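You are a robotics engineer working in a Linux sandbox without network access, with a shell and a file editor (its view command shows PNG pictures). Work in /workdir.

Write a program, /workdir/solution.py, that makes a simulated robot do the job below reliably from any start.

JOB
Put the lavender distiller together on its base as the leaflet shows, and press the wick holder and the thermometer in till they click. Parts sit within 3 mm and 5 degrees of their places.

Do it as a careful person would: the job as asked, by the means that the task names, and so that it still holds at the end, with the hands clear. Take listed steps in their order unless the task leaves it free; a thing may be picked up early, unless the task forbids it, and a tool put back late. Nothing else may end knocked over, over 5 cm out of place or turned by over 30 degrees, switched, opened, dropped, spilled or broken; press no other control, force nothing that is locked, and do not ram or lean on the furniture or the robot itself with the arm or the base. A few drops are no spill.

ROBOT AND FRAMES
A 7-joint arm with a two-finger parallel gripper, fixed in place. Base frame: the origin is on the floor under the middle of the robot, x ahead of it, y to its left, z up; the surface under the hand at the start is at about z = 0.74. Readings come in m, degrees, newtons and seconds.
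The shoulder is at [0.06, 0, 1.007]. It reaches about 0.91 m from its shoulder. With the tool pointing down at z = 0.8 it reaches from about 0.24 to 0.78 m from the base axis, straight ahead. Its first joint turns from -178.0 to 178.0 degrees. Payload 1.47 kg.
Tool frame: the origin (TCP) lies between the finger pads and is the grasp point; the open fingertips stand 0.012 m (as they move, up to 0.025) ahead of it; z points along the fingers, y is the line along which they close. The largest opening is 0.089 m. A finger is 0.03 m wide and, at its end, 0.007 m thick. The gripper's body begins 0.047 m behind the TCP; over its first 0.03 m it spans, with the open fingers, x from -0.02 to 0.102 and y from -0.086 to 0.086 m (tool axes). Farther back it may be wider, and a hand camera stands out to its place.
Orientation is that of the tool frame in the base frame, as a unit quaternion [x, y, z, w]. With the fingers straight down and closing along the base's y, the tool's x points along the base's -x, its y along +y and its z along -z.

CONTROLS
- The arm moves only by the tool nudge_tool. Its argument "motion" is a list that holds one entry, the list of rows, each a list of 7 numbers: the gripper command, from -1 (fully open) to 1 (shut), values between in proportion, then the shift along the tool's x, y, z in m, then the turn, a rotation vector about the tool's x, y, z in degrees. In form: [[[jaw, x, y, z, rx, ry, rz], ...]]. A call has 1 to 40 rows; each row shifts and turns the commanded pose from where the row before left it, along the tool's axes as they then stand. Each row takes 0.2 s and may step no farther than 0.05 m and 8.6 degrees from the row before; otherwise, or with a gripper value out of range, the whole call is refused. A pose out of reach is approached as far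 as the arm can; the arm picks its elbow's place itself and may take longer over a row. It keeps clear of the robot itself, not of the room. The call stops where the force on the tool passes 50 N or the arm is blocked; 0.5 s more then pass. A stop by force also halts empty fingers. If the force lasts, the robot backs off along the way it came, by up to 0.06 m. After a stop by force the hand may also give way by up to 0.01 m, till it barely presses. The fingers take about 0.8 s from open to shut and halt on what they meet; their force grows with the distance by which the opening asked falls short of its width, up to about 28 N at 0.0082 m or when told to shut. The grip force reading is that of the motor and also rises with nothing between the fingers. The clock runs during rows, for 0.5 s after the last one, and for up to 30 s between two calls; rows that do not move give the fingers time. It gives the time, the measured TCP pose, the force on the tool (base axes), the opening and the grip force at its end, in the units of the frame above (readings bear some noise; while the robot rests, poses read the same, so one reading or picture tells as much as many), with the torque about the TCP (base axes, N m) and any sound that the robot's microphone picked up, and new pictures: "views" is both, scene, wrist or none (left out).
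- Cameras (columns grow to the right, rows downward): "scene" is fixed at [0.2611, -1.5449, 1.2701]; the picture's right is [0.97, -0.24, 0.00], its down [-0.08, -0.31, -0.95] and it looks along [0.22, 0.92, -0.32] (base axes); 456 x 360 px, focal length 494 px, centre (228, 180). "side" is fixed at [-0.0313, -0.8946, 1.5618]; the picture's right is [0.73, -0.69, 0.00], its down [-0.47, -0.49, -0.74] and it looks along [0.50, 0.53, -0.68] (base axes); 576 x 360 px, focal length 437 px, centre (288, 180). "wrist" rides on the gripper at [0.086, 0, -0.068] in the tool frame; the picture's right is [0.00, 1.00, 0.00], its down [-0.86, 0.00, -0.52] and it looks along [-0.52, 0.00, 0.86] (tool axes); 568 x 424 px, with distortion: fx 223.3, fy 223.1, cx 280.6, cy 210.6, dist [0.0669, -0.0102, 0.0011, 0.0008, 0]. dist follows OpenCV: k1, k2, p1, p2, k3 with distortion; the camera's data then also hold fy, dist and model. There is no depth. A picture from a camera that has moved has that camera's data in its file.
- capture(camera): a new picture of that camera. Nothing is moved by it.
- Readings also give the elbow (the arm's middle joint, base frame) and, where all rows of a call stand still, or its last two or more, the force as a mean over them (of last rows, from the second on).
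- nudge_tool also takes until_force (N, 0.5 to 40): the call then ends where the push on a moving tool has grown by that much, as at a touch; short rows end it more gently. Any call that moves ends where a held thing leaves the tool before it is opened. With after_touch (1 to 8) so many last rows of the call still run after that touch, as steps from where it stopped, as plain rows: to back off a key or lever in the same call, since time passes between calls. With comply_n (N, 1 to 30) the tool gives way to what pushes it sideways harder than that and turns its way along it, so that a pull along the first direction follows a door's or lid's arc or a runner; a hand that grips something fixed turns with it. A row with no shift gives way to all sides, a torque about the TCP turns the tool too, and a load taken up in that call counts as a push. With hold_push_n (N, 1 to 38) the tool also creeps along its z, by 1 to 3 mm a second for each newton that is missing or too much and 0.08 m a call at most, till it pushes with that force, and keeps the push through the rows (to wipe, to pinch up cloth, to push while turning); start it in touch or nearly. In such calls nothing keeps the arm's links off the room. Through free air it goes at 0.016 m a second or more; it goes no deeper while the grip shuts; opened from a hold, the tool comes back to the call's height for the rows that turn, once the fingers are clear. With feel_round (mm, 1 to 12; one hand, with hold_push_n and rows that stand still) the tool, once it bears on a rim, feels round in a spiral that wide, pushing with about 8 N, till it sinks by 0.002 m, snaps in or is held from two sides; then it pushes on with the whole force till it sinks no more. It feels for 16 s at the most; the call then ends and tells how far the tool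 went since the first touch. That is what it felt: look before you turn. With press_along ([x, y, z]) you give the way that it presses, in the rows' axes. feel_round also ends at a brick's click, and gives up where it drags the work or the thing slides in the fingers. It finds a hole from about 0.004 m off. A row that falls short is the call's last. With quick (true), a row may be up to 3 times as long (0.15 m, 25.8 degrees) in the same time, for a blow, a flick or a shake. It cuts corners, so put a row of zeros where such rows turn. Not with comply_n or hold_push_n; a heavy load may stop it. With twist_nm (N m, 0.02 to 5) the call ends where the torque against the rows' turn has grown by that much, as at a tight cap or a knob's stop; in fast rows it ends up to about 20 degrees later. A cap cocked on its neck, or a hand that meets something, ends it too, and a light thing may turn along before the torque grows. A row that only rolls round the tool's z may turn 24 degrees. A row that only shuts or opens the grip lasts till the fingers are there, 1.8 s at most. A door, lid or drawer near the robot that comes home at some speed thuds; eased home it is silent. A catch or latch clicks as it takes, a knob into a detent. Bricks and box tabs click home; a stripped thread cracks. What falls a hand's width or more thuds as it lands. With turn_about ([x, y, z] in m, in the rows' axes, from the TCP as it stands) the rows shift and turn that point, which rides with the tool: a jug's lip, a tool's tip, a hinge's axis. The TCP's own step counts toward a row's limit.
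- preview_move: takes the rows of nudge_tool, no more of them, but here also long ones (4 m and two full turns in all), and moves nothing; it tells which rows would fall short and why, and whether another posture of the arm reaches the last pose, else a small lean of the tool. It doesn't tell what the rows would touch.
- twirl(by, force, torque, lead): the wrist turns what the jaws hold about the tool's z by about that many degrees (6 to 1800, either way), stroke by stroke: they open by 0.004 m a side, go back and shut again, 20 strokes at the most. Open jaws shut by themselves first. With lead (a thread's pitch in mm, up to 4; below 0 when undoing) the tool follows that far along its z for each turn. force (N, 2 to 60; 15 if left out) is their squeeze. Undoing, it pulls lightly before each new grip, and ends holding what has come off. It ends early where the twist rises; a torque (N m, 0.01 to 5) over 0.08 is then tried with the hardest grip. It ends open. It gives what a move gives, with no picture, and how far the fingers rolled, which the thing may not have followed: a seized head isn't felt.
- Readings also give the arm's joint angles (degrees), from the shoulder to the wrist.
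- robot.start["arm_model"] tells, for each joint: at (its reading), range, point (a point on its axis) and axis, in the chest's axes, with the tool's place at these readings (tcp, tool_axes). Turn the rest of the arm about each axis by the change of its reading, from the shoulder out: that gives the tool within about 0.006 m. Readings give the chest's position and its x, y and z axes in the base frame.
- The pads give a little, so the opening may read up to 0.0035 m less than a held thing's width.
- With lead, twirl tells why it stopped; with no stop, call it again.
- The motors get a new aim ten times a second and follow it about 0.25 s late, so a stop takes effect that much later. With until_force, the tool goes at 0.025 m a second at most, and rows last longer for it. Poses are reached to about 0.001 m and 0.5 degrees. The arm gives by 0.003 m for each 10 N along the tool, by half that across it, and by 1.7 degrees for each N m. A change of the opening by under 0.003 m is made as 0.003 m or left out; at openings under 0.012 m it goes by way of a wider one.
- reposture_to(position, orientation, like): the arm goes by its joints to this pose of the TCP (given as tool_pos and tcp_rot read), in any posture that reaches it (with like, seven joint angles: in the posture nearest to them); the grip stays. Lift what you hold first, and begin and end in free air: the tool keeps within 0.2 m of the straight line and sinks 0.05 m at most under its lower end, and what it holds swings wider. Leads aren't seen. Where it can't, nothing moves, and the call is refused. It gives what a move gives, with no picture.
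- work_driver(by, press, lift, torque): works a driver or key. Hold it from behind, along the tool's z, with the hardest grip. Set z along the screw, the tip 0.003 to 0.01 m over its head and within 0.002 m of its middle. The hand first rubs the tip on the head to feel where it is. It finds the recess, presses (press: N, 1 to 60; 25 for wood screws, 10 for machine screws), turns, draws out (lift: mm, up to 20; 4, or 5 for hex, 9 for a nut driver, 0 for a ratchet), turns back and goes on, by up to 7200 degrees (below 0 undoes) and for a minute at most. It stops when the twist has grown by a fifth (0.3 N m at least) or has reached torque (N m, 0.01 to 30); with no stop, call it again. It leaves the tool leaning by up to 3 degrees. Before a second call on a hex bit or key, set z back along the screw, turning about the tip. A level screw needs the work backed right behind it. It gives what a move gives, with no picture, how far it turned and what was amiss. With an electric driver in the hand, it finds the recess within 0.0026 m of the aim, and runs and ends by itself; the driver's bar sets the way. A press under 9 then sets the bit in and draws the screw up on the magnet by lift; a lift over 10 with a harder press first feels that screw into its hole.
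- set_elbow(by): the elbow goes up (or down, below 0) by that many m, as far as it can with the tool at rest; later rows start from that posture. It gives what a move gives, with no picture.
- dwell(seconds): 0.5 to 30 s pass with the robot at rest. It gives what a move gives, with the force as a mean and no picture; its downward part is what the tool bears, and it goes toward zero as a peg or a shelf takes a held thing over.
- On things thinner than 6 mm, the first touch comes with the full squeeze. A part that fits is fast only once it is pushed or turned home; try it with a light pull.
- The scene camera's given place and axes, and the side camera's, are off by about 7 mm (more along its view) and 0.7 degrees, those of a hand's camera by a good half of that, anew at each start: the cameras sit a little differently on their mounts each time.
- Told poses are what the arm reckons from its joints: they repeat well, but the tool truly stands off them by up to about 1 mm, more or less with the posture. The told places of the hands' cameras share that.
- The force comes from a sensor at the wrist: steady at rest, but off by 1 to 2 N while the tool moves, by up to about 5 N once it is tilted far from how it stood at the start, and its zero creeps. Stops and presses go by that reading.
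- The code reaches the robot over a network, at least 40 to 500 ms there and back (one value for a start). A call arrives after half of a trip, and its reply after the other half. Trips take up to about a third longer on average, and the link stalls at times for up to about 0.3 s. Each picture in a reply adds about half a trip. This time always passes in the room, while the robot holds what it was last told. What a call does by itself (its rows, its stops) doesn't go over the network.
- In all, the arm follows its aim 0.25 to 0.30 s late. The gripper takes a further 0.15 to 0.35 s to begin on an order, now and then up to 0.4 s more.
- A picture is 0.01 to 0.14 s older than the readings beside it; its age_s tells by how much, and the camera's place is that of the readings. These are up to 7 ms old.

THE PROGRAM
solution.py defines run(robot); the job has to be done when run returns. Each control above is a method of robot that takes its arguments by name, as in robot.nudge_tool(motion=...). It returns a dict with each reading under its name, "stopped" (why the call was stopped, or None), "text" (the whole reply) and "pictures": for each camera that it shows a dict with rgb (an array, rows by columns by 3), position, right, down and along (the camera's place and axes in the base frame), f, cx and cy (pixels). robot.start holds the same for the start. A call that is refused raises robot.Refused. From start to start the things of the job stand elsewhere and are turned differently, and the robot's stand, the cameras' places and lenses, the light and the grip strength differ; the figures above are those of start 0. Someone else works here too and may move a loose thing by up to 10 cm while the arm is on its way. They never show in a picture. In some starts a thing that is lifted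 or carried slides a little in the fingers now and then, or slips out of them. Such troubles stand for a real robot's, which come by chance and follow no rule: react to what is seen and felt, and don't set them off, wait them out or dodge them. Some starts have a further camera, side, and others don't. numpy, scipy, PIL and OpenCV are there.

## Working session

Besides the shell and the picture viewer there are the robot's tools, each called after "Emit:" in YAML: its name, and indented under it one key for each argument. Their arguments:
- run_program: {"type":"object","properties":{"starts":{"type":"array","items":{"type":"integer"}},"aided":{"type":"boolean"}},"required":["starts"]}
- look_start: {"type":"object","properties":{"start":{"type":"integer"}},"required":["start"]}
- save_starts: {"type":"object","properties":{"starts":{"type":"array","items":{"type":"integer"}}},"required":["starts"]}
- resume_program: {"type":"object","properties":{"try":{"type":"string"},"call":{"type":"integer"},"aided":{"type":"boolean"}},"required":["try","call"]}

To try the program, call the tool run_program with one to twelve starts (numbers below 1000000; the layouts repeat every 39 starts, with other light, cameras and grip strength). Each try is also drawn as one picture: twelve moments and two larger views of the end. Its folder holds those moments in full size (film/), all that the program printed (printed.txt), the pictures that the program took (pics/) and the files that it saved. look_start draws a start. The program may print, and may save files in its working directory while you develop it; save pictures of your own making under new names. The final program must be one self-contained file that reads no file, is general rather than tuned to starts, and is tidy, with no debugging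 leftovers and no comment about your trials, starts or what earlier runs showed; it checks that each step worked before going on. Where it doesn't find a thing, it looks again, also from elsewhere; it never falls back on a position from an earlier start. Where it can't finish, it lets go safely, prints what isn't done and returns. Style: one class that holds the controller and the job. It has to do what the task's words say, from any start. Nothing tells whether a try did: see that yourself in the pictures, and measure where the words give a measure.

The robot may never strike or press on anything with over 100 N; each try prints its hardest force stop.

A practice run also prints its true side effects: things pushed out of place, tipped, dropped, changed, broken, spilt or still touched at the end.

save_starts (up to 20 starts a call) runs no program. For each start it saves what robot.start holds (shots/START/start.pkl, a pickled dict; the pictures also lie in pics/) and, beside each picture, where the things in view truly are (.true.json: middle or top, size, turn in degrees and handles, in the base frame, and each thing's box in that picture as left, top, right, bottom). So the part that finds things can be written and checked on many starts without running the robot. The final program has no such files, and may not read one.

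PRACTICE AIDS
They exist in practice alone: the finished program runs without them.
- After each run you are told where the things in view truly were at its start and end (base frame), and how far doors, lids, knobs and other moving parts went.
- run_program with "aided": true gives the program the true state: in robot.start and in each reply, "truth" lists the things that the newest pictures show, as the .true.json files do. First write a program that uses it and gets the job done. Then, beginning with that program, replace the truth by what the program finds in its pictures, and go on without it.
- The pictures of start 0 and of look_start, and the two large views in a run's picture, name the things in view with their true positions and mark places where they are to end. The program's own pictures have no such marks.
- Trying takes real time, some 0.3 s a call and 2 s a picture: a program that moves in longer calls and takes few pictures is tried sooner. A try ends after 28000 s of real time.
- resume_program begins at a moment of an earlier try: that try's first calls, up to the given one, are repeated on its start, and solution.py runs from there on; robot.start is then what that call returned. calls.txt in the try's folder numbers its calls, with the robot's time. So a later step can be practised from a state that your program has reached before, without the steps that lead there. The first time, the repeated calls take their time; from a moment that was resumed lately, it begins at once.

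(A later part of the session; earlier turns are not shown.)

```bash
cd /workdir/dev; ls; wc -l p*.py; cat build.sh
```

```text
ba.pkl
ba.py
ba2.py
build.sh
cam.py
dbg.py
e1.py
ed.py
geo.py
he6.npy
kin.py
lay.py
m1.py
m2.py
m3.py
m4.py
measured_dims.txt
mv.py
n.sh
p1_geo.py
p2_job.py
p3_arm.py
p4_see.py
p5_find.py
p6_do.py
t_27.py
t_b.py
t_bq.py
t_col.py
t_col2.py
t_col3.py
t_dbg.py
t_drop.py
t_find.py
t_full.py
t_gate.py
t_id.py
t_leaf.py
t_load.py
t_log.py
t_map.py
t_ov2.py
t_ov3.py
t_over.py
t_plan.py
t_pole.py
t_q.py
t_re.py
t_roof.py
t_sets.py
t_sharp.py
t_stuck.py
t_sweep.py
t_tr.py
t_truth.py
t_w.py
t_w1.py
v1.py
  442 p1_geo.py
  237 p2_job.py
  302 p3_arm.py
  197 p4_see.py
  234 p5_find.py
  365 p6_do.py
 1777 total
#!/bin/bash
# build.sh [dbg [DROP-dict [SALT]] | final]
cd /workdir/dev
case $1 in
 dbg) D=${2:-'{}'}; cat p1_geo.py p2_job.py p3_arm.py p4_see.py p5_find.py p6_do.py t_truth.py dbg.py | sed "s/^DROP = {}; SALT = 0/DROP = $D; SALT = ${3:-0}/" > ../solution.py;;
 *) cat p1_geo.py p2_job.py p3_arm.py p4_see.py p5_find.py p6_do.py | grep -v '^ *self\.note(' > ../solution.py;;
esac
python3 -m py_compile ../solution.py && wc -l ../solution.py
```

```bash
cd /workdir/dev; cat p5_find.py
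```

```text
    # ------------------------------------------------------------ finding things

    def paint(self, name, T, view, most=np.inf):
        """Pixels that a thing covers in a view (flat indices, thinned to about most), their materials and weight."""
        camera = view.told @ self.eye
        pixels = np.flatnonzero(cover(self.lens, [apply(inv(camera) @ T, cloud(name, 0.008))], 2) & view.usable)
        weight = int(len(pixels) / most) + 1
        pixels = np.random.default_rng(0).permutation(pixels)[::weight]
        stuff = cast(SHAPES[name], T, camera[:3, 3], self.lens.rays.reshape(-1, 3)[pixels] @ camera[:3, :3].T)[1]
        return pixels[stuff > 0], stuff[stuff > 0], weight

    def explain(self, view, name, T):
        """Takes a known thing out of a view's evidence. Bare wood and slate stay, as a ground for other things."""
        pixels, stuff, _ = self.paint(name, T, view)
        painted = np.zeros(view.usable.shape, int)
        painted.flat[pixels] = stuff
        view.telling &= ~grown(painted > MATERIALS.index('slate'), 8 if name == 'leaflet' else 2).ravel()
        for material in (MATERIALS.index('wood'), MATERIALS.index('slate')):
            pixels = grown(painted == material, 2).ravel()
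            view.ground[pixels] = np.maximum(view.ground[pixels], view.belief[pixels, material])

    def sift(self, view, known, size):
        """Marks the pixels of a view that can tell of things up to a size, other than the known ones."""
        camera = view.told @ self.eye
        rays = self.lens.rays @ camera[:3, :3].T
        on_table = self.ground[cells(camera[:3, 3] + rays * (TABLE - camera[2, 3]) / np.minimum(rays[..., 2:], -1e-3), 5)]
        view.telling, view.ground = (view.usable & on_table).ravel(), view.belief[:, 0].copy()
        for name, T in {**known, **view.load}.items():
            self.explain(view, name, T)
        radius = 1.2 * size * self.lens.f[0] / (camera[2, 3] - TABLE)
        cores = clearance(view.ground.reshape(on_table.shape) > -1) > radius
        view.telling &= (clearance(cores) > radius + 3).ravel()

    def evidence(self, name, T, views):
        """How much the colours in some views speak for a thing at T: in all, and for each of its pixels."""
        total, count = 0.0, 0
        for view in views:
            if self.size_in(name, T, view) > 0:
                pixels, stuff, weight = self.paint(name, T, view, 1000)
                total += weight * (view.belief[pixels, stuff] - view.ground[pixels]) @ view.telling[pixels]
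                count += weight * view.telling[pixels].sum()
        return total, total / (count + 30)

    def volume(self, views, area):
        """A grid over some cells of the table, with what the sifted views tell of each material at each point."""
        low, high = (np.argwhere(area).min(0) - 5) * 5 * CELL + CORNER, (np.argwhere(area).max(0) + 5) * 5 * CELL + CORNER
        ticks = [np.arange(*axis, dtype='f4') for axis in zip([*low, TABLE + 0.004], [*high, TABLE + 0.135], VOXEL)]
        points = np.stack(np.meshgrid(*ticks, indexing='ij'), -1)
        total, weights = np.zeros((*points.shape[:3], len(MATERIALS)), 'f4'), 3
        for view in views:
            local = apply(np.float32(inv(view.told @ self.eye)), points)
            pixels = np.ravel_multi_index(pixel_index(self.lens, project(self.lens, local)), view.usable.shape)
            weight = view.telling[pixels] / (np.einsum('...i,...i', local, local) + 0.02)
            total += (view.belief - view.ground[:, None])[pixels] * weight[..., None]
            weights = weights + weight
        total /= weights[..., None]
        feet = points[:, :, 0] - UP * 0.004
        if 'base' in self.at:
            board = SHAPES['base'][0].points[1]
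            feet[(np.abs(apply(inv(self.at['base']), feet)) < board).all(2), 2] += board[2]
        i, j = np.nonzero(grown(total[:, :, :4].max((2, 3)) > 0.3, 12) & area[cells(feet, 5)])
        seeds = np.ravel_multi_index((i, j, np.where(feet[i, j, 2] > TABLE + 0.008, 2, 0), 0 * i), total.shape)
        return SimpleNamespace(values=total.ravel(), strides=np.array(total.strides[:3]) // 4, seeds=seeds, feet=feet[i, j])

    @staticmethod
    def guesses(name, volume):
        """Poses of a thing at the few places where it fits a volume best, in every way in which it can rest."""
        (points, stuff), tables, places = samples(name), [], []
        for group in stances(name) if len(volume.seeds) else ():
            best, which = np.full(len(volume.seeds), -np.inf), np.zeros(len(volume.seeds), int)
            for k, T in enumerate(group):
                offsets = np.int64(np.floor(apply(T, points) / VOXEL + [0.5, 0.5, 0.01])) @ volume.strides + stuff
                rough = volume.values.take(volume.seeds[:, None] + offsets[:16], mode='clip').mean(1)
                kept = np.flatnonzero(rough > 0)
                score = volume.values.take(volume.seeds[kept, None] + offsets, mode='clip').mean(1)
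                which[kept[score > best[kept]]], best[kept] = k, np.maximum(best[kept], score)
            tables.append((group, best, which))
        overall = np.max([best for _, best, _ in tables] or [[0]], 0)
        while overall.max() > 0.2 and len(places) < 4:
            places.append(norm(volume.feet - volume.feet[overall.argmax()], axis=1) < max(0.03, 0.8 * extent(name)))
            overall[places[-1]] = 0
        for place, (group, best, which) in product(places, tables):
            k = np.where(place, best, 0).argmax()
            if place[k] and best[k] > 0:
                yield pose(volume.feet[k]) @ group[which[k]]

    def search(self, names, views, area, least_share=0.15):
        """Looks for things on some cells of the table. Those that explain most of the views are accepted first."""
        names = [name for name in names if name not in self.at]
        if not (names and views and area.any()):
            return
        for view in views:
            self.sift(view, self.at, max(map(extent, names)))
        volume, queue = self.volume(views, area), []
        for name in names:
            queue += [(self.evidence(name, T, views)[0], name, T, None) for T in self.guesses(name, volume)]
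        while queue:
            queue.sort(key=lambda entry: entry[0])
            promised, name, T, quality = queue.pop()
            least = 0.3 if name in TINY else 1.0
            if name in self.at or self.evidence(name, T, views)[1] < least / 2:
                continue
            if quality is None:
                T, quality = self.settle(name, T, views, 4)
                T, quality = self.loosened(name, T, quality, views) if name == 'stand' else (T, quality)
            total, each = self.evidence(name, T, views)
            merit = total * min(quality + 0.25, 1) * (1 if T[2, 2] > 0.9 else 0.85)
            self.note('guess', name, T, total, each, quality, merit)
            if each < least or quality < least_share:
                continue
            if merit < 0.999 * promised:
                queue.append((merit, name, T, quality))
            else:
                self.at[name] = T
                self.note('found', name, T, total, each, quality, merit)
                for view in views:
                    self.explain(view, name, T)
        if any(name in self.at for name in names):
            self.search(names, views, area, least_share)

    def centred(self, name, T, views):
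        """Slides a pose over the table to where the colours speak most for it."""
        for stride in (0.006, 0.003):
            T = max([T, *[shifted(T, polar(stride, a)) for a in range(0, 360, 60)]],
                    key=lambda moved: self.evidence(name, moved, views)[0])
        return T

    def identify(self, name, views):
        """Settles how a part rests, by trying every way. Tells whether it is there at all."""
        T, bulk, fits = self.at[name], cloud(name).mean(0), []
        foot = pose([*apply(T, bulk)[:2], apply(T, cloud(name))[:, 2].min()]) @ turn('z', heading(T[:3, 2]))
        others = [foot @ turn('z', a) @ shifted(rest, apply(rest, bulk) * [-1, -1, 0])
                  for rest in rests(name) if name not in SYMMETRY
                  for a in range(0, 360, 360 if abs(rest[2, 2]) > 0.99 else 24 if name in SMALL else 180)]
        for start in [T, *[self.centred(name, other, views) for other in others]]:
            fitted, quality = self.settle(name, start, views, 3)
            fits.append((quality + 0.1 * self.evidence(name, fitted, views)[1] + 0.04 * (start is T), fitted, quality))
        self.note('identify', name, fits)
        self.at[name] = self.loosened(name, *max(fits, key=lambda f: f[0])[1:], views)[0]
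        return self.refine(name, views, 1.5)

    def sweep(self, distance, offset):
        """Views of the whole table, from two rings around the robot."""
        views, margin = [], clearance(self.ground)
        for radius, lean, bearings in ((0.42, 12, range(-120, 91, 30)), (0.70, 35, range(100, -141, -30))):
            for bearing in bearings:
                point, beyond = [polar(r, bearing - offset, TABLE) + self.pivots[0] * [1, 1, 0]
                                 for r in (radius, max(radius, 0.55))]
                if margin[cells(beyond, 5)] < 6 or not self.ground.any():
                    views += self.views_of(point, [(distance, 0, lean), (distance, 0, lean + 12)], 1)
        return views

    def circle(self, point, distance):
        """Three views of a point: one from above and one from either side."""
        views = []
        for bearings, leans in (((0, 30, -30), (25, 35, 45, 10)), ((70, 40, 100), (-5, 10, 45, -25)),
                                ((-70, -40, -100), (-5, 10, 45, -25))):
            views += self.views_of(point, [(distance, bearing, lean) for lean in leans for bearing in bearings], 1)
        return views

    def search_all(self, views, area, least_share=0.15):
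        for names in (FIXTURES, [name for name in STEPS if name not in SMALL], STEPS):
            self.search([name for name in names if name != self.load], views, area, least_share)

    def survey(self):
        """Finds the table and all that stands on it, and calibrates the camera."""
        views = []
        for distance, offset in ((0.48, 0), (0.52, 15)):
            if 'base' not in self.at:
                views += self.sweep(distance, offset)
                self.ground = table_top([view.picture for view in views])
                self.search(FIXTURES, views, self.ground)
        if 'base' not in self.at:
            raise Lost('the base is nowhere to be seen')
        self.align(views)
        self.search_all(views, self.ground)
        self.calibrate(views)
        self.examined = {name for name, T in self.at.items() if T[2, 2] > 0.9 and name not in (*TINY, 'funnel')}

    def lose(self, name, point):
        self.at.pop(name, None)
        self.examined.discard(name)
        self.missed[name] = np.array([*point[:2], TABLE])

    def watch(self, view):
        """Checks in a view that the loose things around still stand where they did."""
        for name, T in list(self.at.items()):
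            if name not in self.done and self.size_in(name, T, view) > 2.2 and self.evidence(name, T, [view])[1] < -1.2:
                self.note('gone', name, self.evidence(name, T, [view])[1])
                self.lose(name, T[:3, 3])
        if self.missed:
            raise Trouble(f'the {" and the ".join(self.missed)} moved')

    def find(self, wanted):
        """Looks for things near where they were missed; for the wanted one and the base, all over the table."""
        self.update_maps()
        self.rise()
        self.set_fingers(OPEN)
        base_moved = 'base' not in self.at
        while self.missed:
            name, point = self.missed.popitem()
            if name not in self.at:
                around = np.zeros_like(self.ground)
                around[cells(point, 5)] = True
                views = self.circle(point, 0.45 if name == 'base' else 0.3)
                self.search_all(views, self.ground & (clearance(around) < 25), 0.28)
                if name == wanted and name not in self.at and not base_moved:
                    self.search_place(name, point)
                self.update_maps()
        for name, (distance, offset) in product(('base', wanted), ((0.44, 15), (0.36, 0))):
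            if name not in self.at:
                self.search_all(self.sweep(distance, offset), self.ground)
                self.update_maps()
        if 'base' not in self.at:
            raise Lost('the base is nowhere to be seen')
        if base_moved:
            self.refine('base', self.circle(apply(self.at['base'], middle('base')), 0.36), 2)
            self.at.update({name: self.at['base'] @ T for name, T in self.done.items()})
        if wanted not in self.at:
            raise Lost(f'the {wanted} is nowhere to be seen')

    def search_place(self, name, point):
        """Looks whether a part that was missed at a point sits in its own place, or is caught on a rim above that."""
        goal = self.goal(name)
        if norm(goal[:2, 3] - point[:2]) < 0.2:
            views = self.circle(apply(goal, middle(name)), 0.24)
            starts = raised([goal] * (len(STEPS[name].rims) + 1), [0, *STEPS[name].rims])
            fits = [self.loosened(name, *self.settle(name, start, views, 4), views) for start in starts]
            T, quality = max(fits, key=lambda f: f[1])
            self.note('place', name, T, quality, self.evidence(name, T, views)[1], goal)
            if quality > 0.45 and self.evidence(name, T, views)[1] > 0.3:
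                self.at[name] = T
                self.examined.add(name)
```

```bash
cd /workdir/dev; cat p1_geo.py
```

```text
"""Assembles the lavender distiller on its base, in the order of the leaflet."""

from contextlib import suppress
from functools import lru_cache
from itertools import product
from types import SimpleNamespace

import cv2
import numpy as np
from numpy.linalg import inv, norm
from scipy.spatial import ConvexHull, cKDTree
from scipy.spatial.transform import Rotation

MM = 0.001
TABLE = 0.74
OPEN = 0.089
HEADROOM = 0.118
MAST = np.array([-0.103, 0.169])
UP = np.array([0.0, 0.0, 1.0])
DOWN = np.diag([-1.0, 1.0, -1.0, 1.0])


# ---------------------------------------------------------------- poses

def unit(v):
    return v / np.maximum(norm(v, axis=-1, keepdims=True), 1e-12)


def pose(position=(0, 0, 0), axes=np.eye(3)):
    T = np.eye(4)
    T[:3, :3], T[:3, 3] = axes, position
    return T


def turn(axis, degrees):
    return pose(axes=Rotation.from_euler(axis, degrees, degrees=True).as_matrix())


def shifted(T, shift):
    T = np.array(T)
    T[..., :3, 3] += shift
    return T


def raised(T, height):
    return shifted(T, np.multiply.outer(height, UP))


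def apply(T, points):
    return points @ T[:3, :3].T + T[:3, 3]


def swung(T, pivot, shift, rotvec):
    """T turned about the point pivot, then shifted."""
    R = Rotation.from_rotvec(rotvec).as_matrix()
    return pose(pivot + shift - R @ pivot, R) @ T


def angle(a, b):
    return np.degrees(np.arctan2(norm(np.cross(a, b)), a @ b))


def heading(v):
    return np.degrees(np.arctan2(v[..., 1], v[..., 0]))


def polar(radius, degrees, z=0.0):
    return np.array([radius * np.cos(np.radians(degrees)), radius * np.sin(np.radians(degrees)), z])


def spaced(a, b, step):
    """Midpoints of equal pieces of at most about step between a and b."""
    n = max(1, round(norm(np.subtract(b, a)) / step))
    return np.add(a, np.multiply.outer((np.arange(n) + 0.5) / n, np.subtract(b, a)))


# ---------------------------------------------------------------- solids (given in mm)

# The shades that each material shows: three tints, relative to the table's, and the spread of each.
SHADES = {
    'table': [(0, 0, 0, .025, .02, .12), (-.03, -.02, -.45, .04, .03, .3)],
    'wood': [(.41, -.19, -.43, .03, .05, .15), (.43, -.36, -.77, .05, .14, .25)],
    'slate': [(.13, .18, -.56, .03, .03, .2), (.06, .15, -1.03, .1, .08, .4)],
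    'copper': [(.48, -.25, -.39, .15, .12, .3), (.68, -1.05, -1.25, .2, .22, .25), (.68, -.6, -.6, .12, .18, .3),
               (1.15, -.55, -1.5, .2, .3, .35)],
    'brass': [(.27, -.33, -.3, .09, .13, .33), (.5, -1.15, -1.12, .16, .28, .25), (.4, -.69, -.35, .06, .18, .3)],
    'iron': [(-.05, -.08, -1.4, .17, .11, .35), (.19, .08, -1, .08, .06, .25)],
    'steel': [(.14, .05, -.33, .05, .035, .3), (.16, .13, .02, .04, .05, .18), (.04, .02, -.35, .04, .03, .3)],
    'white': [(.19, .09, .11, .04, .03, .25)],
    'violet': [(.26, .45, -.35, .06, .12, .3), (.12, .17, -.15, .05, .06, .2)],
    'glass': [(.08, .08, -.05, .03, .04, .15)],
}
MATERIALS = list(SHADES)


def lathe(profile, at=(0, 0, 0), sharp=np.inf):
    """A turned solid. The profile runs from below over the outside to the top: 'material r,z r,z ...'.

    Its edges show in pictures up to the distance sharp.
    """
    points, stuff, current = [], [], None
    for word in profile.split():
        if word in MATERIALS:
            current = MATERIALS.index(word)
        else:
            points.append([float(x) * MM for x in word.split(',')])
            stuff.append(current)
    return SimpleNamespace(kind='lathe', points=np.array(points), stuff=np.array(stuff[1:]),
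                           frame=pose(np.multiply(at, MM)), sharp=sharp * MM)


def block(material, low, high, lean=0):
    return SimpleNamespace(kind='block', points=np.array([low, high]) * MM,
                           stuff=np.array([MATERIALS.index(material)]), frame=turn('y', lean), sharp=np.inf)


def tube(material, radius, *path):
    """A round bar along a path, kept as a chain of balls."""
    path = np.array(path) * MM
    chain = np.vstack([spaced(a, b, 0.7 * radius * MM) for a, b in zip(path, path[1:])])
    return SimpleNamespace(kind='tube', points=chain, radius=radius * MM,
                           stuff=np.array([MATERIALS.index(material)]), frame=np.eye(4), sharp=np.inf)


def thirds(radius, x=0):
    return [polar(radius, a) + [x, 0, 0] for a in (90, 210, 330)]


def legs(radius, x, low, high):
    return [tube('iron', 3, p + UP * (low + 2), p + UP * high) for p in thirds(radius, x)]


SHAPES = {
    'leaflet': [block('white', (0, -211, 0), (3, 211, 305), lean=30)],
    'base': [block('wood', (-144.5, -74.5, 0), (144.5, 74.5, 15.5)),
             lathe('iron 39.6,64.7 49.7,64.7 49.7,71.7 39.6,71.7 39.6,64.7', (-75, 0, 0)),
             lathe('brass 26.8,15.8 26.8,20.4 23.8,20.4 23.8,15.8', (-75, 0, 0)),
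             lathe('brass 23,15.8 23,20.8 19.6,20.8 19.6,15.8', (75, 0, 0)),
             *[lathe('brass 8.4,15.8 8.4,27.8 5.1,27.8 5.1,15.8', p) for p in thirds(43, 75)],
             *legs(44.7, -75, 16, 65)],
    'rack': [block('slate', (-107.2, -19.8, 0), (107.2, 19.8, 20))],
    'cradle': [block('slate', (-92.8, -15.6, 0), (92.8, 15.6, 6)), block('slate', (-88, -13, 6), (-62, 13, 78)),
               block('slate', (62, -13, 6), (88, 13, 18))],
    'burner': [lathe('brass 0,0 21.6,0 21.6,16 9,20.3 9,28.9 5.8,28.9 5.8,18.5 0,18.5')],
    'flask': [lathe('violet 18,8.5 18,25.4'), lathe('glass 0,0 17.7,0 17.7,30 9,42 9,56 0,56', sharp=170)],
    'wick holder': [lathe('steel 0,0 4.7,0 4.7,8.3 9,8.3 9,17.6 2.9,17.6 2.9,23 0,23')],
    'funnel': [lathe('steel 0,0 4.1,0 4.1,11 8,11 17,24 17,31.2 15.3,31.2 15.3,26 7,14 0,14')],
    'pot': [lathe('copper 0,0 36,0 36,4 48.9,11 56.5,23 55.2,39.5 53,51 41.4,61.6 27.6,69 27.6,73 '
                  'brass 27.6,85 25,85 25,73 copper 19.5,73 19.5,66 0,5')],
    'stand': [lathe('iron 35.8,92 47.6,92 47.6,101.9 35.8,101.9 35.8,92'), *legs(42.8, 0, 0, 93)],
    'sieve': [lathe('steel 0,0 23.8,0 23.8,2.3 5.2,2.3 5.2,21 0,21')],
    'bucket': [lathe('copper 0,0 34.5,0 34.5,5 41.6,5 41.6,77.6 39,77.6 39,5.5 5,5.5 5,0'),
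               lathe('brass 41.6,15 42.4,17 41.6,19', sharp=0),
               lathe('brass 41.6,68.5 42.4,70.5 41.6,72.5', sharp=0)],
    'column': [lathe('brass 15,0 23.3,0 23.3,8.5 27.6,8.5 27.6,12.3 copper 25.5,12.3 25.5,56 28,56 28,59.8 '
                     'brass 28,71.9 25.1,71.9 25.1,59 copper 20.3,59 20.3,12 15,12')],
    'worm': [lathe('copper 0,0 3.5,0 3.5,18 brass 13.2,18 13.2,21.2 0,21.2'),
             lathe('copper 4.4,74 4.4,98 brass 10.3,98 10.3,115 7.9,115 7.9,101 0,101'),
             tube('copper', 3.2, *[polar(23.9, 134 + 36 * (z - 50), z) for z in np.arange(30, 73, 0.25)])],
    'basket': [lathe('violet 0,0 18.3,0 18.3,36.5 steel 23.6,36.5 23.6,38.4 18.9,38.4 violet 5.2,38.4 '
                     'steel 5.2,55.9 0,55.9')],
    'lid': [lathe('brass 11.2,0 37.3,0 37.3,5.5 42.9,5.5 42.9,8.8 16,8.8 16,21.7 11.2,21.7 11.2,0')],
    'helmet': [lathe('brass 0,0 23.2,0 23.2,8.7 27.5,8.7 27.5,12.6 copper 26.2,12.6 34.4,21.2 38.2,27 34.9,40.5 '
                     '25.5,46.8 10.4,53 brass 10.4,69.7 8,69.7 8,56 0,56')],
    'swan neck': [tube('copper', 4.8, (-75, 0, 84), (-74.5, 0, 90), (-70, 0, 97.5), (-63, 0, 101), (-34, 0, 101),
                       (-28, 0, 98), (67, 0, 51.5), (73, 0, 46.5), (75, 0, 40), (75, 0, 35)),
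                  lathe('brass 0,60 4.8,60 4.8,84', (-75, 0, 0)), lathe('brass 0,0 4.8,0 4.8,35', (75, 0, 0)),
                  lathe('brass 0,65.5 6.9,65.5 6.9,90 4.4,90 4.4,79 0,79', (25.5, 0, 0))],
    'thermometer': [lathe('steel 0,0 3.6,0 3.6,10 copper 6.2,10 6.2,16.3 white 6.2,51.5 0,51.5')],
}


def hit(solid, origin, rays):
    """For rays from one origin, in the solid's frame: the parameter of the first hit and its material."""
    with np.errstate(all='ignore'):
        if solid.kind == 'block':
            a, b = (solid.points[:, None] - origin) / rays
            enter, leave = np.minimum(a, b).max(1), np.maximum(a, b).min(1)
            t = np.where((enter <= leave) & (enter > 0), enter, np.inf)[:, None]
        elif solid.kind == 'tube':
            balls, length = solid.points - origin, norm(rays, axis=1)[:, None]
            along = rays @ balls.T / length
            t = (along - np.sqrt(solid.radius ** 2 - (balls ** 2).sum(1) + along ** 2)) / length
            t = np.where(t > 0, t, np.inf).min(1, keepdims=True)
        else:
            (r, z), (dr, dz) = solid.points[:-1].T, np.diff(solid.points, axis=0).T
            dz = np.where(np.abs(dz) < 2e-5, 2e-5, dz)
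            r0, r1 = r + dr / dz * (origin[2] - z), dr / dz * rays[:, 2:]
            a = (rays[:, :2] ** 2).sum(1)[:, None] - r1 ** 2
            b = (rays[:, :2] @ origin[:2])[:, None] - r0 * r1
            root = np.sqrt(b * b - a * (origin[:2] @ origin[:2] - r0 ** 2))
            t = np.full(a.shape, np.inf)
            for s in ((-b - root) / a, (-b + root) / a):
                share = (origin[2] + s * rays[:, 2:] - z) / dz
                t = np.where((share >= 0) & (share <= 1) & (s > 0) & (s < t), s, t)
    return t.min(1), solid.stuff[t.argmin(1)]


def cast(solids, T, origin, rays):
    """First hits of rays on a thing that stands at T, and their materials. Glass counts as far behind all else."""
    first, stuff = np.full(len(rays), np.inf), np.zeros(len(rays), int)
    for solid in solids:
        back = inv(T @ solid.frame)
        t, material = hit(solid, apply(back, origin), rays @ back[:3, :3].T)
        t += 100 * (material == MATERIALS.index('glass'))
        first, stuff = np.minimum(t, first), np.where(t < first, material, stuff)
    return first, stuff


def outline(solid, eye, step):
    """Points, tangents and normals of the creases and contours that a solid shows to the eye."""
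    points, pieces = solid.points, []
    if solid.kind == 'tube':
        along = unit(np.gradient(points, axis=0))
        side = unit(np.cross(along, points - eye))
        pieces = [(points + s * solid.radius * side, along, s * side) for s in (-1, 1)]
    elif solid.kind == 'block':
        for k, axis in enumerate(np.eye(3)):
            for signs in ((-1, -1), (-1, 1), (1, -1), (1, 1)):
                out = np.roll((0, *signs), k)
                start = np.where(out > 0, points[1], points[0])
                line = spaced(start, start + axis * (points[1] - points[0]), 2 * step)
                pieces.append((line, axis + 0 * line, unit(out) + 0 * line))
    else:
        faces = unit(np.diff(points, axis=0)[:, ::-1] * [1, -1])
        distance, bearing = max(norm(eye[:2]), 1e-9), np.arctan2(eye[1], eye[0])
        for k, (r, z) in enumerate(points):
            a, b = max(k - 1, 0), min(k, len(faces) - 1)
            phi = np.linspace(0, 2 * np.pi, int(2 * np.pi * r / step), endpoint=False)
            front = [faces[j, 0] * (distance * np.cos(phi - bearing) - r) + faces[j, 1] * (eye[2] - z) > 0
                     for j in (a, b)]
            crease = a == b or faces[a] @ faces[b] < 0.8 or solid.stuff[a] != solid.stuff[b]
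            phi = phi[(front[0] | front[1]) if crease else (front[0] ^ front[1])]
            radial, out = np.column_stack([np.cos(phi), np.sin(phi), 0 * phi]), unit(faces[a] + faces[b])
            pieces.append((radial * r + UP * z, np.cross(UP, radial), radial * out[0] + UP * out[1]))
        for a, b, (nr, nz) in zip(points, points[1:], faces):
            cosine = (a[0] - nz / nr * (eye[2] - a[1])) / distance if nr > 1e-3 else 1
            if abs(cosine) < 1:
                for sign in (-1, 1):
                    plane = np.array([polar(1, np.degrees(bearing + sign * np.arccos(cosine))), UP])
                    line = spaced(a, b, step) @ plane
                    pieces.append((line, unit(b - a) @ plane + 0 * line, [nr, nz] @ plane + 0 * line))
    return [np.vstack(column) for column in zip(*pieces)]


def skin(solid, step):
    """Points on a solid's surface, in its thing's frame, and their materials."""
    points, pieces = solid.points, []
    if solid.kind == 'tube':
        along = unit(np.gradient(points, axis=0))
        side = unit(np.cross(along, [0.05, 1, 0]))
        ring = [points + solid.radius * (np.cos(a) * side + np.sin(a) * np.cross(along, side))
                for a in np.arange(8) * np.pi / 4]
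        pieces = [(np.stack(ring, 1)[::max(1, int(step / solid.radius))].reshape(-1, 3), solid.stuff[0])]
    elif solid.kind == 'block':
        ticks = [np.linspace(a, b, 2 + int((b - a) / step)) for a, b in points.T]
        grid = np.stack(np.meshgrid(*ticks), -1).reshape(-1, 3)
        pieces = [(grid[((grid == points[0]) | (grid == points[1])).any(1)], solid.stuff[0])]
    else:
        for a, b, stuff in zip(points, points[1:], solid.stuff):
            for r, z in np.linspace(a, b, 2 + int(norm(b - a) / step)):
                phi = np.linspace(0, 2 * np.pi, 1 + int(2 * np.pi * r / step), endpoint=False)
                pieces.append((np.column_stack([r * np.cos(phi), r * np.sin(phi), z + 0 * phi]), stuff))
    return (apply(solid.frame, np.vstack([p for p, _ in pieces])),
            np.concatenate([np.full(len(p), stuff) for p, stuff in pieces]))


@lru_cache(None)
def cloud(name, step=0.003):
    return np.vstack([skin(solid, step)[0] for solid in SHAPES[name]])


@lru_cache(None)
def samples(name):
    """Some points spread at random over the lower part of a thing, and their materials."""
    points, stuff = [np.concatenate(column) for column in zip(*[skin(solid, 0.003) for solid in SHAPES[name]])]
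    chosen = np.random.default_rng(0).permutation(np.flatnonzero(points[:, 2] < HEADROOM))[:150]
    return points[chosen], stuff[chosen]


@lru_cache(None)
def middle(name):
    return (cloud(name).min(0) + cloud(name).max(0)) / 2


@lru_cache(None)
def extent(name):
    return norm(cloud(name) - middle(name), axis=1).max()


def grounded(name, T):
    """The pose T, shifted so that the thing has its middle over the origin and its lowest point at no height."""
    return shifted(T, [*-apply(T, middle(name))[:2], -apply(T, cloud(name))[:, 2].min()])


@lru_cache(None)
def rests(name):
    """The ways in which a part can lie on a flat top, upright first."""
    points = cloud(name)
    section = np.column_stack([norm(points[:, :2], axis=1), points[:, 2]])
    section = np.vstack([section, section * [-1, 1]])
    hull, weight, tilts = ConvexHull(section), np.array([0, points[:, 2].mean()]), {0}
    for (i, j), (nr, nz, _) in zip(hull.simplices, hull.equations):
        edge, tilt = section[j] - section[i], abs(round(np.degrees(np.arctan2(nr, -nz))))
        if tilt > 20 and (nr > 0 or tilt == 180) and -0.1 < (weight - section[i]) @ edge / (edge @ edge) < 1.1:
            tilts.add(tilt)
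    ways = {'stand': [np.eye(4), turn('y', 77) @ turn('z', -30), turn('y', 180)],
            'swan neck': [np.eye(4), turn('x', 88), turn('x', -88)]}.get(name, [turn('y', a) for a in sorted(tilts)])
    return [grounded(name, T) for T in ways]


# ---------------------------------------------------------------- the hand (tool frame)

def tip(width):
    """How far the fingertips stand ahead of the TCP at an opening."""
    return np.sqrt(0.055 ** 2 - (width / 2 - 0.009) ** 2) - 0.030


def finger_boxes(inner, outer):
    """Boxes (low and high corner) that the fingers sweep between two openings."""
    front, back, y0, y1 = max(tip(inner), tip(outer)), min(tip(inner), tip(outer)), inner / 2, outer / 2
    right = np.array([[[-0.015, y0, back - 0.018], [0.015, y1 + 0.007, front]],
                      [[-0.015, y0, back - 0.040], [0.015, y1 + 0.012, front - 0.017]],
                      [[-0.016, y0 + 0.002, back - 0.074], [0.016, y1 + 0.036, front - 0.045]]])
    return np.concatenate([right, np.sort(right * [1, -1, 1], axis=1)])


def body_boxes(width):
    side = width / 2 + 0.042
    return np.array([[[-0.021, -side, -0.100], [0.021, side, -0.047]],
                     [[-0.042, -0.052, -0.290], [0.042, 0.052, -0.077]],
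                     [[-0.061, -0.022, -0.137], [-0.035, 0.022, -0.095]],
                     [[0.020, -0.025, -0.125], [0.104, 0.025, -0.047]]])


@lru_cache(None)
def hand_points(inner, outer):
    """Points on the hand while its fingers move between two openings."""
    boxes = [(box, 0.006) for box in finger_boxes(inner, outer)] + [(box, 0.012) for box in body_boxes(outer)]
    return np.vstack([skin(block('iron', *box / MM), spacing)[0] for box, spacing in boxes])


def corners(boxes):
    pick = np.array(np.meshgrid(*[(0, 1)] * 3)).reshape(3, -1).T
    return np.where(pick, boxes[:, None, 1], boxes[:, None, 0])


def box_gap(boxes, points):
    """Least signed distance between any of the boxes and any of the points near them."""
    points = points[((points > boxes[:, 0].min(0) - 0.003) & (points < boxes[:, 1].max(0) + 0.003)).all(1)]
    out = np.abs(points[:, None] - boxes.mean(1)) - (boxes[:, 1] - boxes[:, 0]) / 2
    return (norm(np.maximum(out, 0), axis=2) + np.minimum(out.max(2), 0)).min(initial=0.003)


# ---------------------------------------------------------------- pictures

def project(lens, points):
    """Pixels of points in the camera's frame; far outside the picture for points that it cannot show."""
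    depth = np.maximum(points[..., 2], 1e-4)
    x, y = np.clip(points[..., 0] / depth, -1.7, 1.7), np.clip(points[..., 1] / depth, -1.4, 1.4)
    k1, k2, p1, p2, k3 = lens.dist
    r = x * x + y * y
    gain = 1 + r * (k1 + r * (k2 + r * k3))
    return np.stack([lens.f[0] * (x * gain + 2 * p1 * x * y + p2 * (r + 2 * x * x)) + lens.centre[0],
                     lens.f[1] * (y * gain + p1 * (r + 2 * y * y) + 2 * p2 * x * y) + lens.centre[1]], -1)


def make_lens(picture):
    f, centre = (picture['f'], picture.get('fy', picture['f'])), (picture['cx'], picture['cy'])
    dist = [float(k) for k in picture.get('dist', np.zeros(5))]
    rows, columns = picture['rgb'].shape[:2]
    pixels = np.stack(np.meshgrid(np.arange(columns), np.arange(rows)), -1).astype(float)
    matrix = np.array([[f[0], 0, centre[0]], [0, f[1], centre[1]], [0, 0, 1]])
    flat = cv2.undistortPoints(pixels.reshape(-1, 1, 2), matrix, np.array(dist)).reshape(rows, columns, 2)
    return SimpleNamespace(f=f, centre=centre, dist=dist, size=np.array([columns, rows]),
                           rays=np.dstack([flat, np.ones((rows, columns))]))


def camera_pose(picture):
    axes = np.column_stack([picture['right'], picture['down'], picture['along']])
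    return pose(picture['position'], Rotation.from_matrix(axes).as_matrix())


def cover(lens, point_sets, margin):
    """Mask of the pixels that convex bodies cover, each given by points in the camera's frame."""
    mask = np.zeros(lens.size[::-1], np.uint8)
    for points in point_sets:
        if (points[:, 2] > 0.01).any():
            pixels = project(lens, points[points[:, 2] > 0.01])
            cv2.fillConvexPoly(mask, cv2.convexHull(np.round(pixels).astype(np.int32)), 1)
    return grown(mask, margin)


def pixel_index(lens, pixels):
    """Rows and columns for looking pixels up; those outside the picture fall on its border."""
    cells = np.clip(pixels + 0.5, 0, lens.size - 1).astype(int)
    return cells[..., 1], cells[..., 0]


def tints(rgb):
    """Per pixel: log red over green, log blue over green, and log brightness."""
    logs = np.log(cv2.GaussianBlur(rgb.astype(np.float32), (0, 0), 0.6) + 12)
    return np.dstack([logs[..., 0] - logs[..., 1], logs[..., 2] - logs[..., 1], logs.mean(2)])


def greenish(tint):
    red, blue, light = np.moveaxis(tint, 2, 0)
    return (red < -0.04) & (blue < 0.08) & (red + blue < -0.19) & (light > 4.0)


def beliefs(tint):
    """Per pixel and material: the log of how likely the pixel shows it, kept off zero."""
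    tint = tint.reshape(-1, 3)
    density = np.array([np.mean([np.exp(-0.5 * (((tint - shade[:3]) / shade[3:]) ** 2).sum(1)) / shade[3:].prod()
                                 for shade in np.float32(shades)], 0) for shades in SHADES.values()]).T
    return np.log(density / (density.sum(1, keepdims=True) + 0.5) + 0.03)


def clearance(mask):
    """The distance of each pixel from the nearest one of the mask."""
    return cv2.distanceTransform(np.uint8(~mask), cv2.DIST_L2, 5)


def grown(mask, margin):
    return cv2.dilate(mask.astype(np.uint8), np.ones((2 * margin + 1,) * 2, np.uint8)) > 0


def find_edges(image, pixels, normals, reach):
    """Offset along each normal to the likeliest edge within reach pixels, and a weight for its strength."""
    steps = np.arange(-reach - 1, reach + 1.01, 0.5)
    profile = 0
    for side in (-1, 0, 1):
        at = ((pixels + side * normals[:, ::-1] * [1, -1])[:, None] + steps[:, None] * normals[:, None]).astype('f4')
        profile = profile + cv2.remap(image, at[..., 0], at[..., 1], cv2.INTER_CUBIC,
                                      borderMode=cv2.BORDER_REPLICATE) / 3
    slope, steps = norm(profile[:, 2:] - profile[:, :-2], axis=2), steps[2:-2]
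    before, at, after = slope[:, :-2], slope[:, 1:-1], slope[:, 2:]
    merit = ((at >= before) & (at > after)) * np.minimum(at, 3) * np.exp(-0.5 * (steps / (0.6 * reach)) ** 2)
    best = np.arange(len(merit)), merit.argmax(1)
    bend = np.minimum(before[best] - 2 * at[best] + after[best], -1e-6)
    offset = steps[best[1]] + np.clip(0.25 * (before[best] - after[best]) / bend, -0.5, 0.5)
    return offset, (merit[best] > 0) * np.clip((at[best] - 0.3) / 1.2, 0, 1)
```

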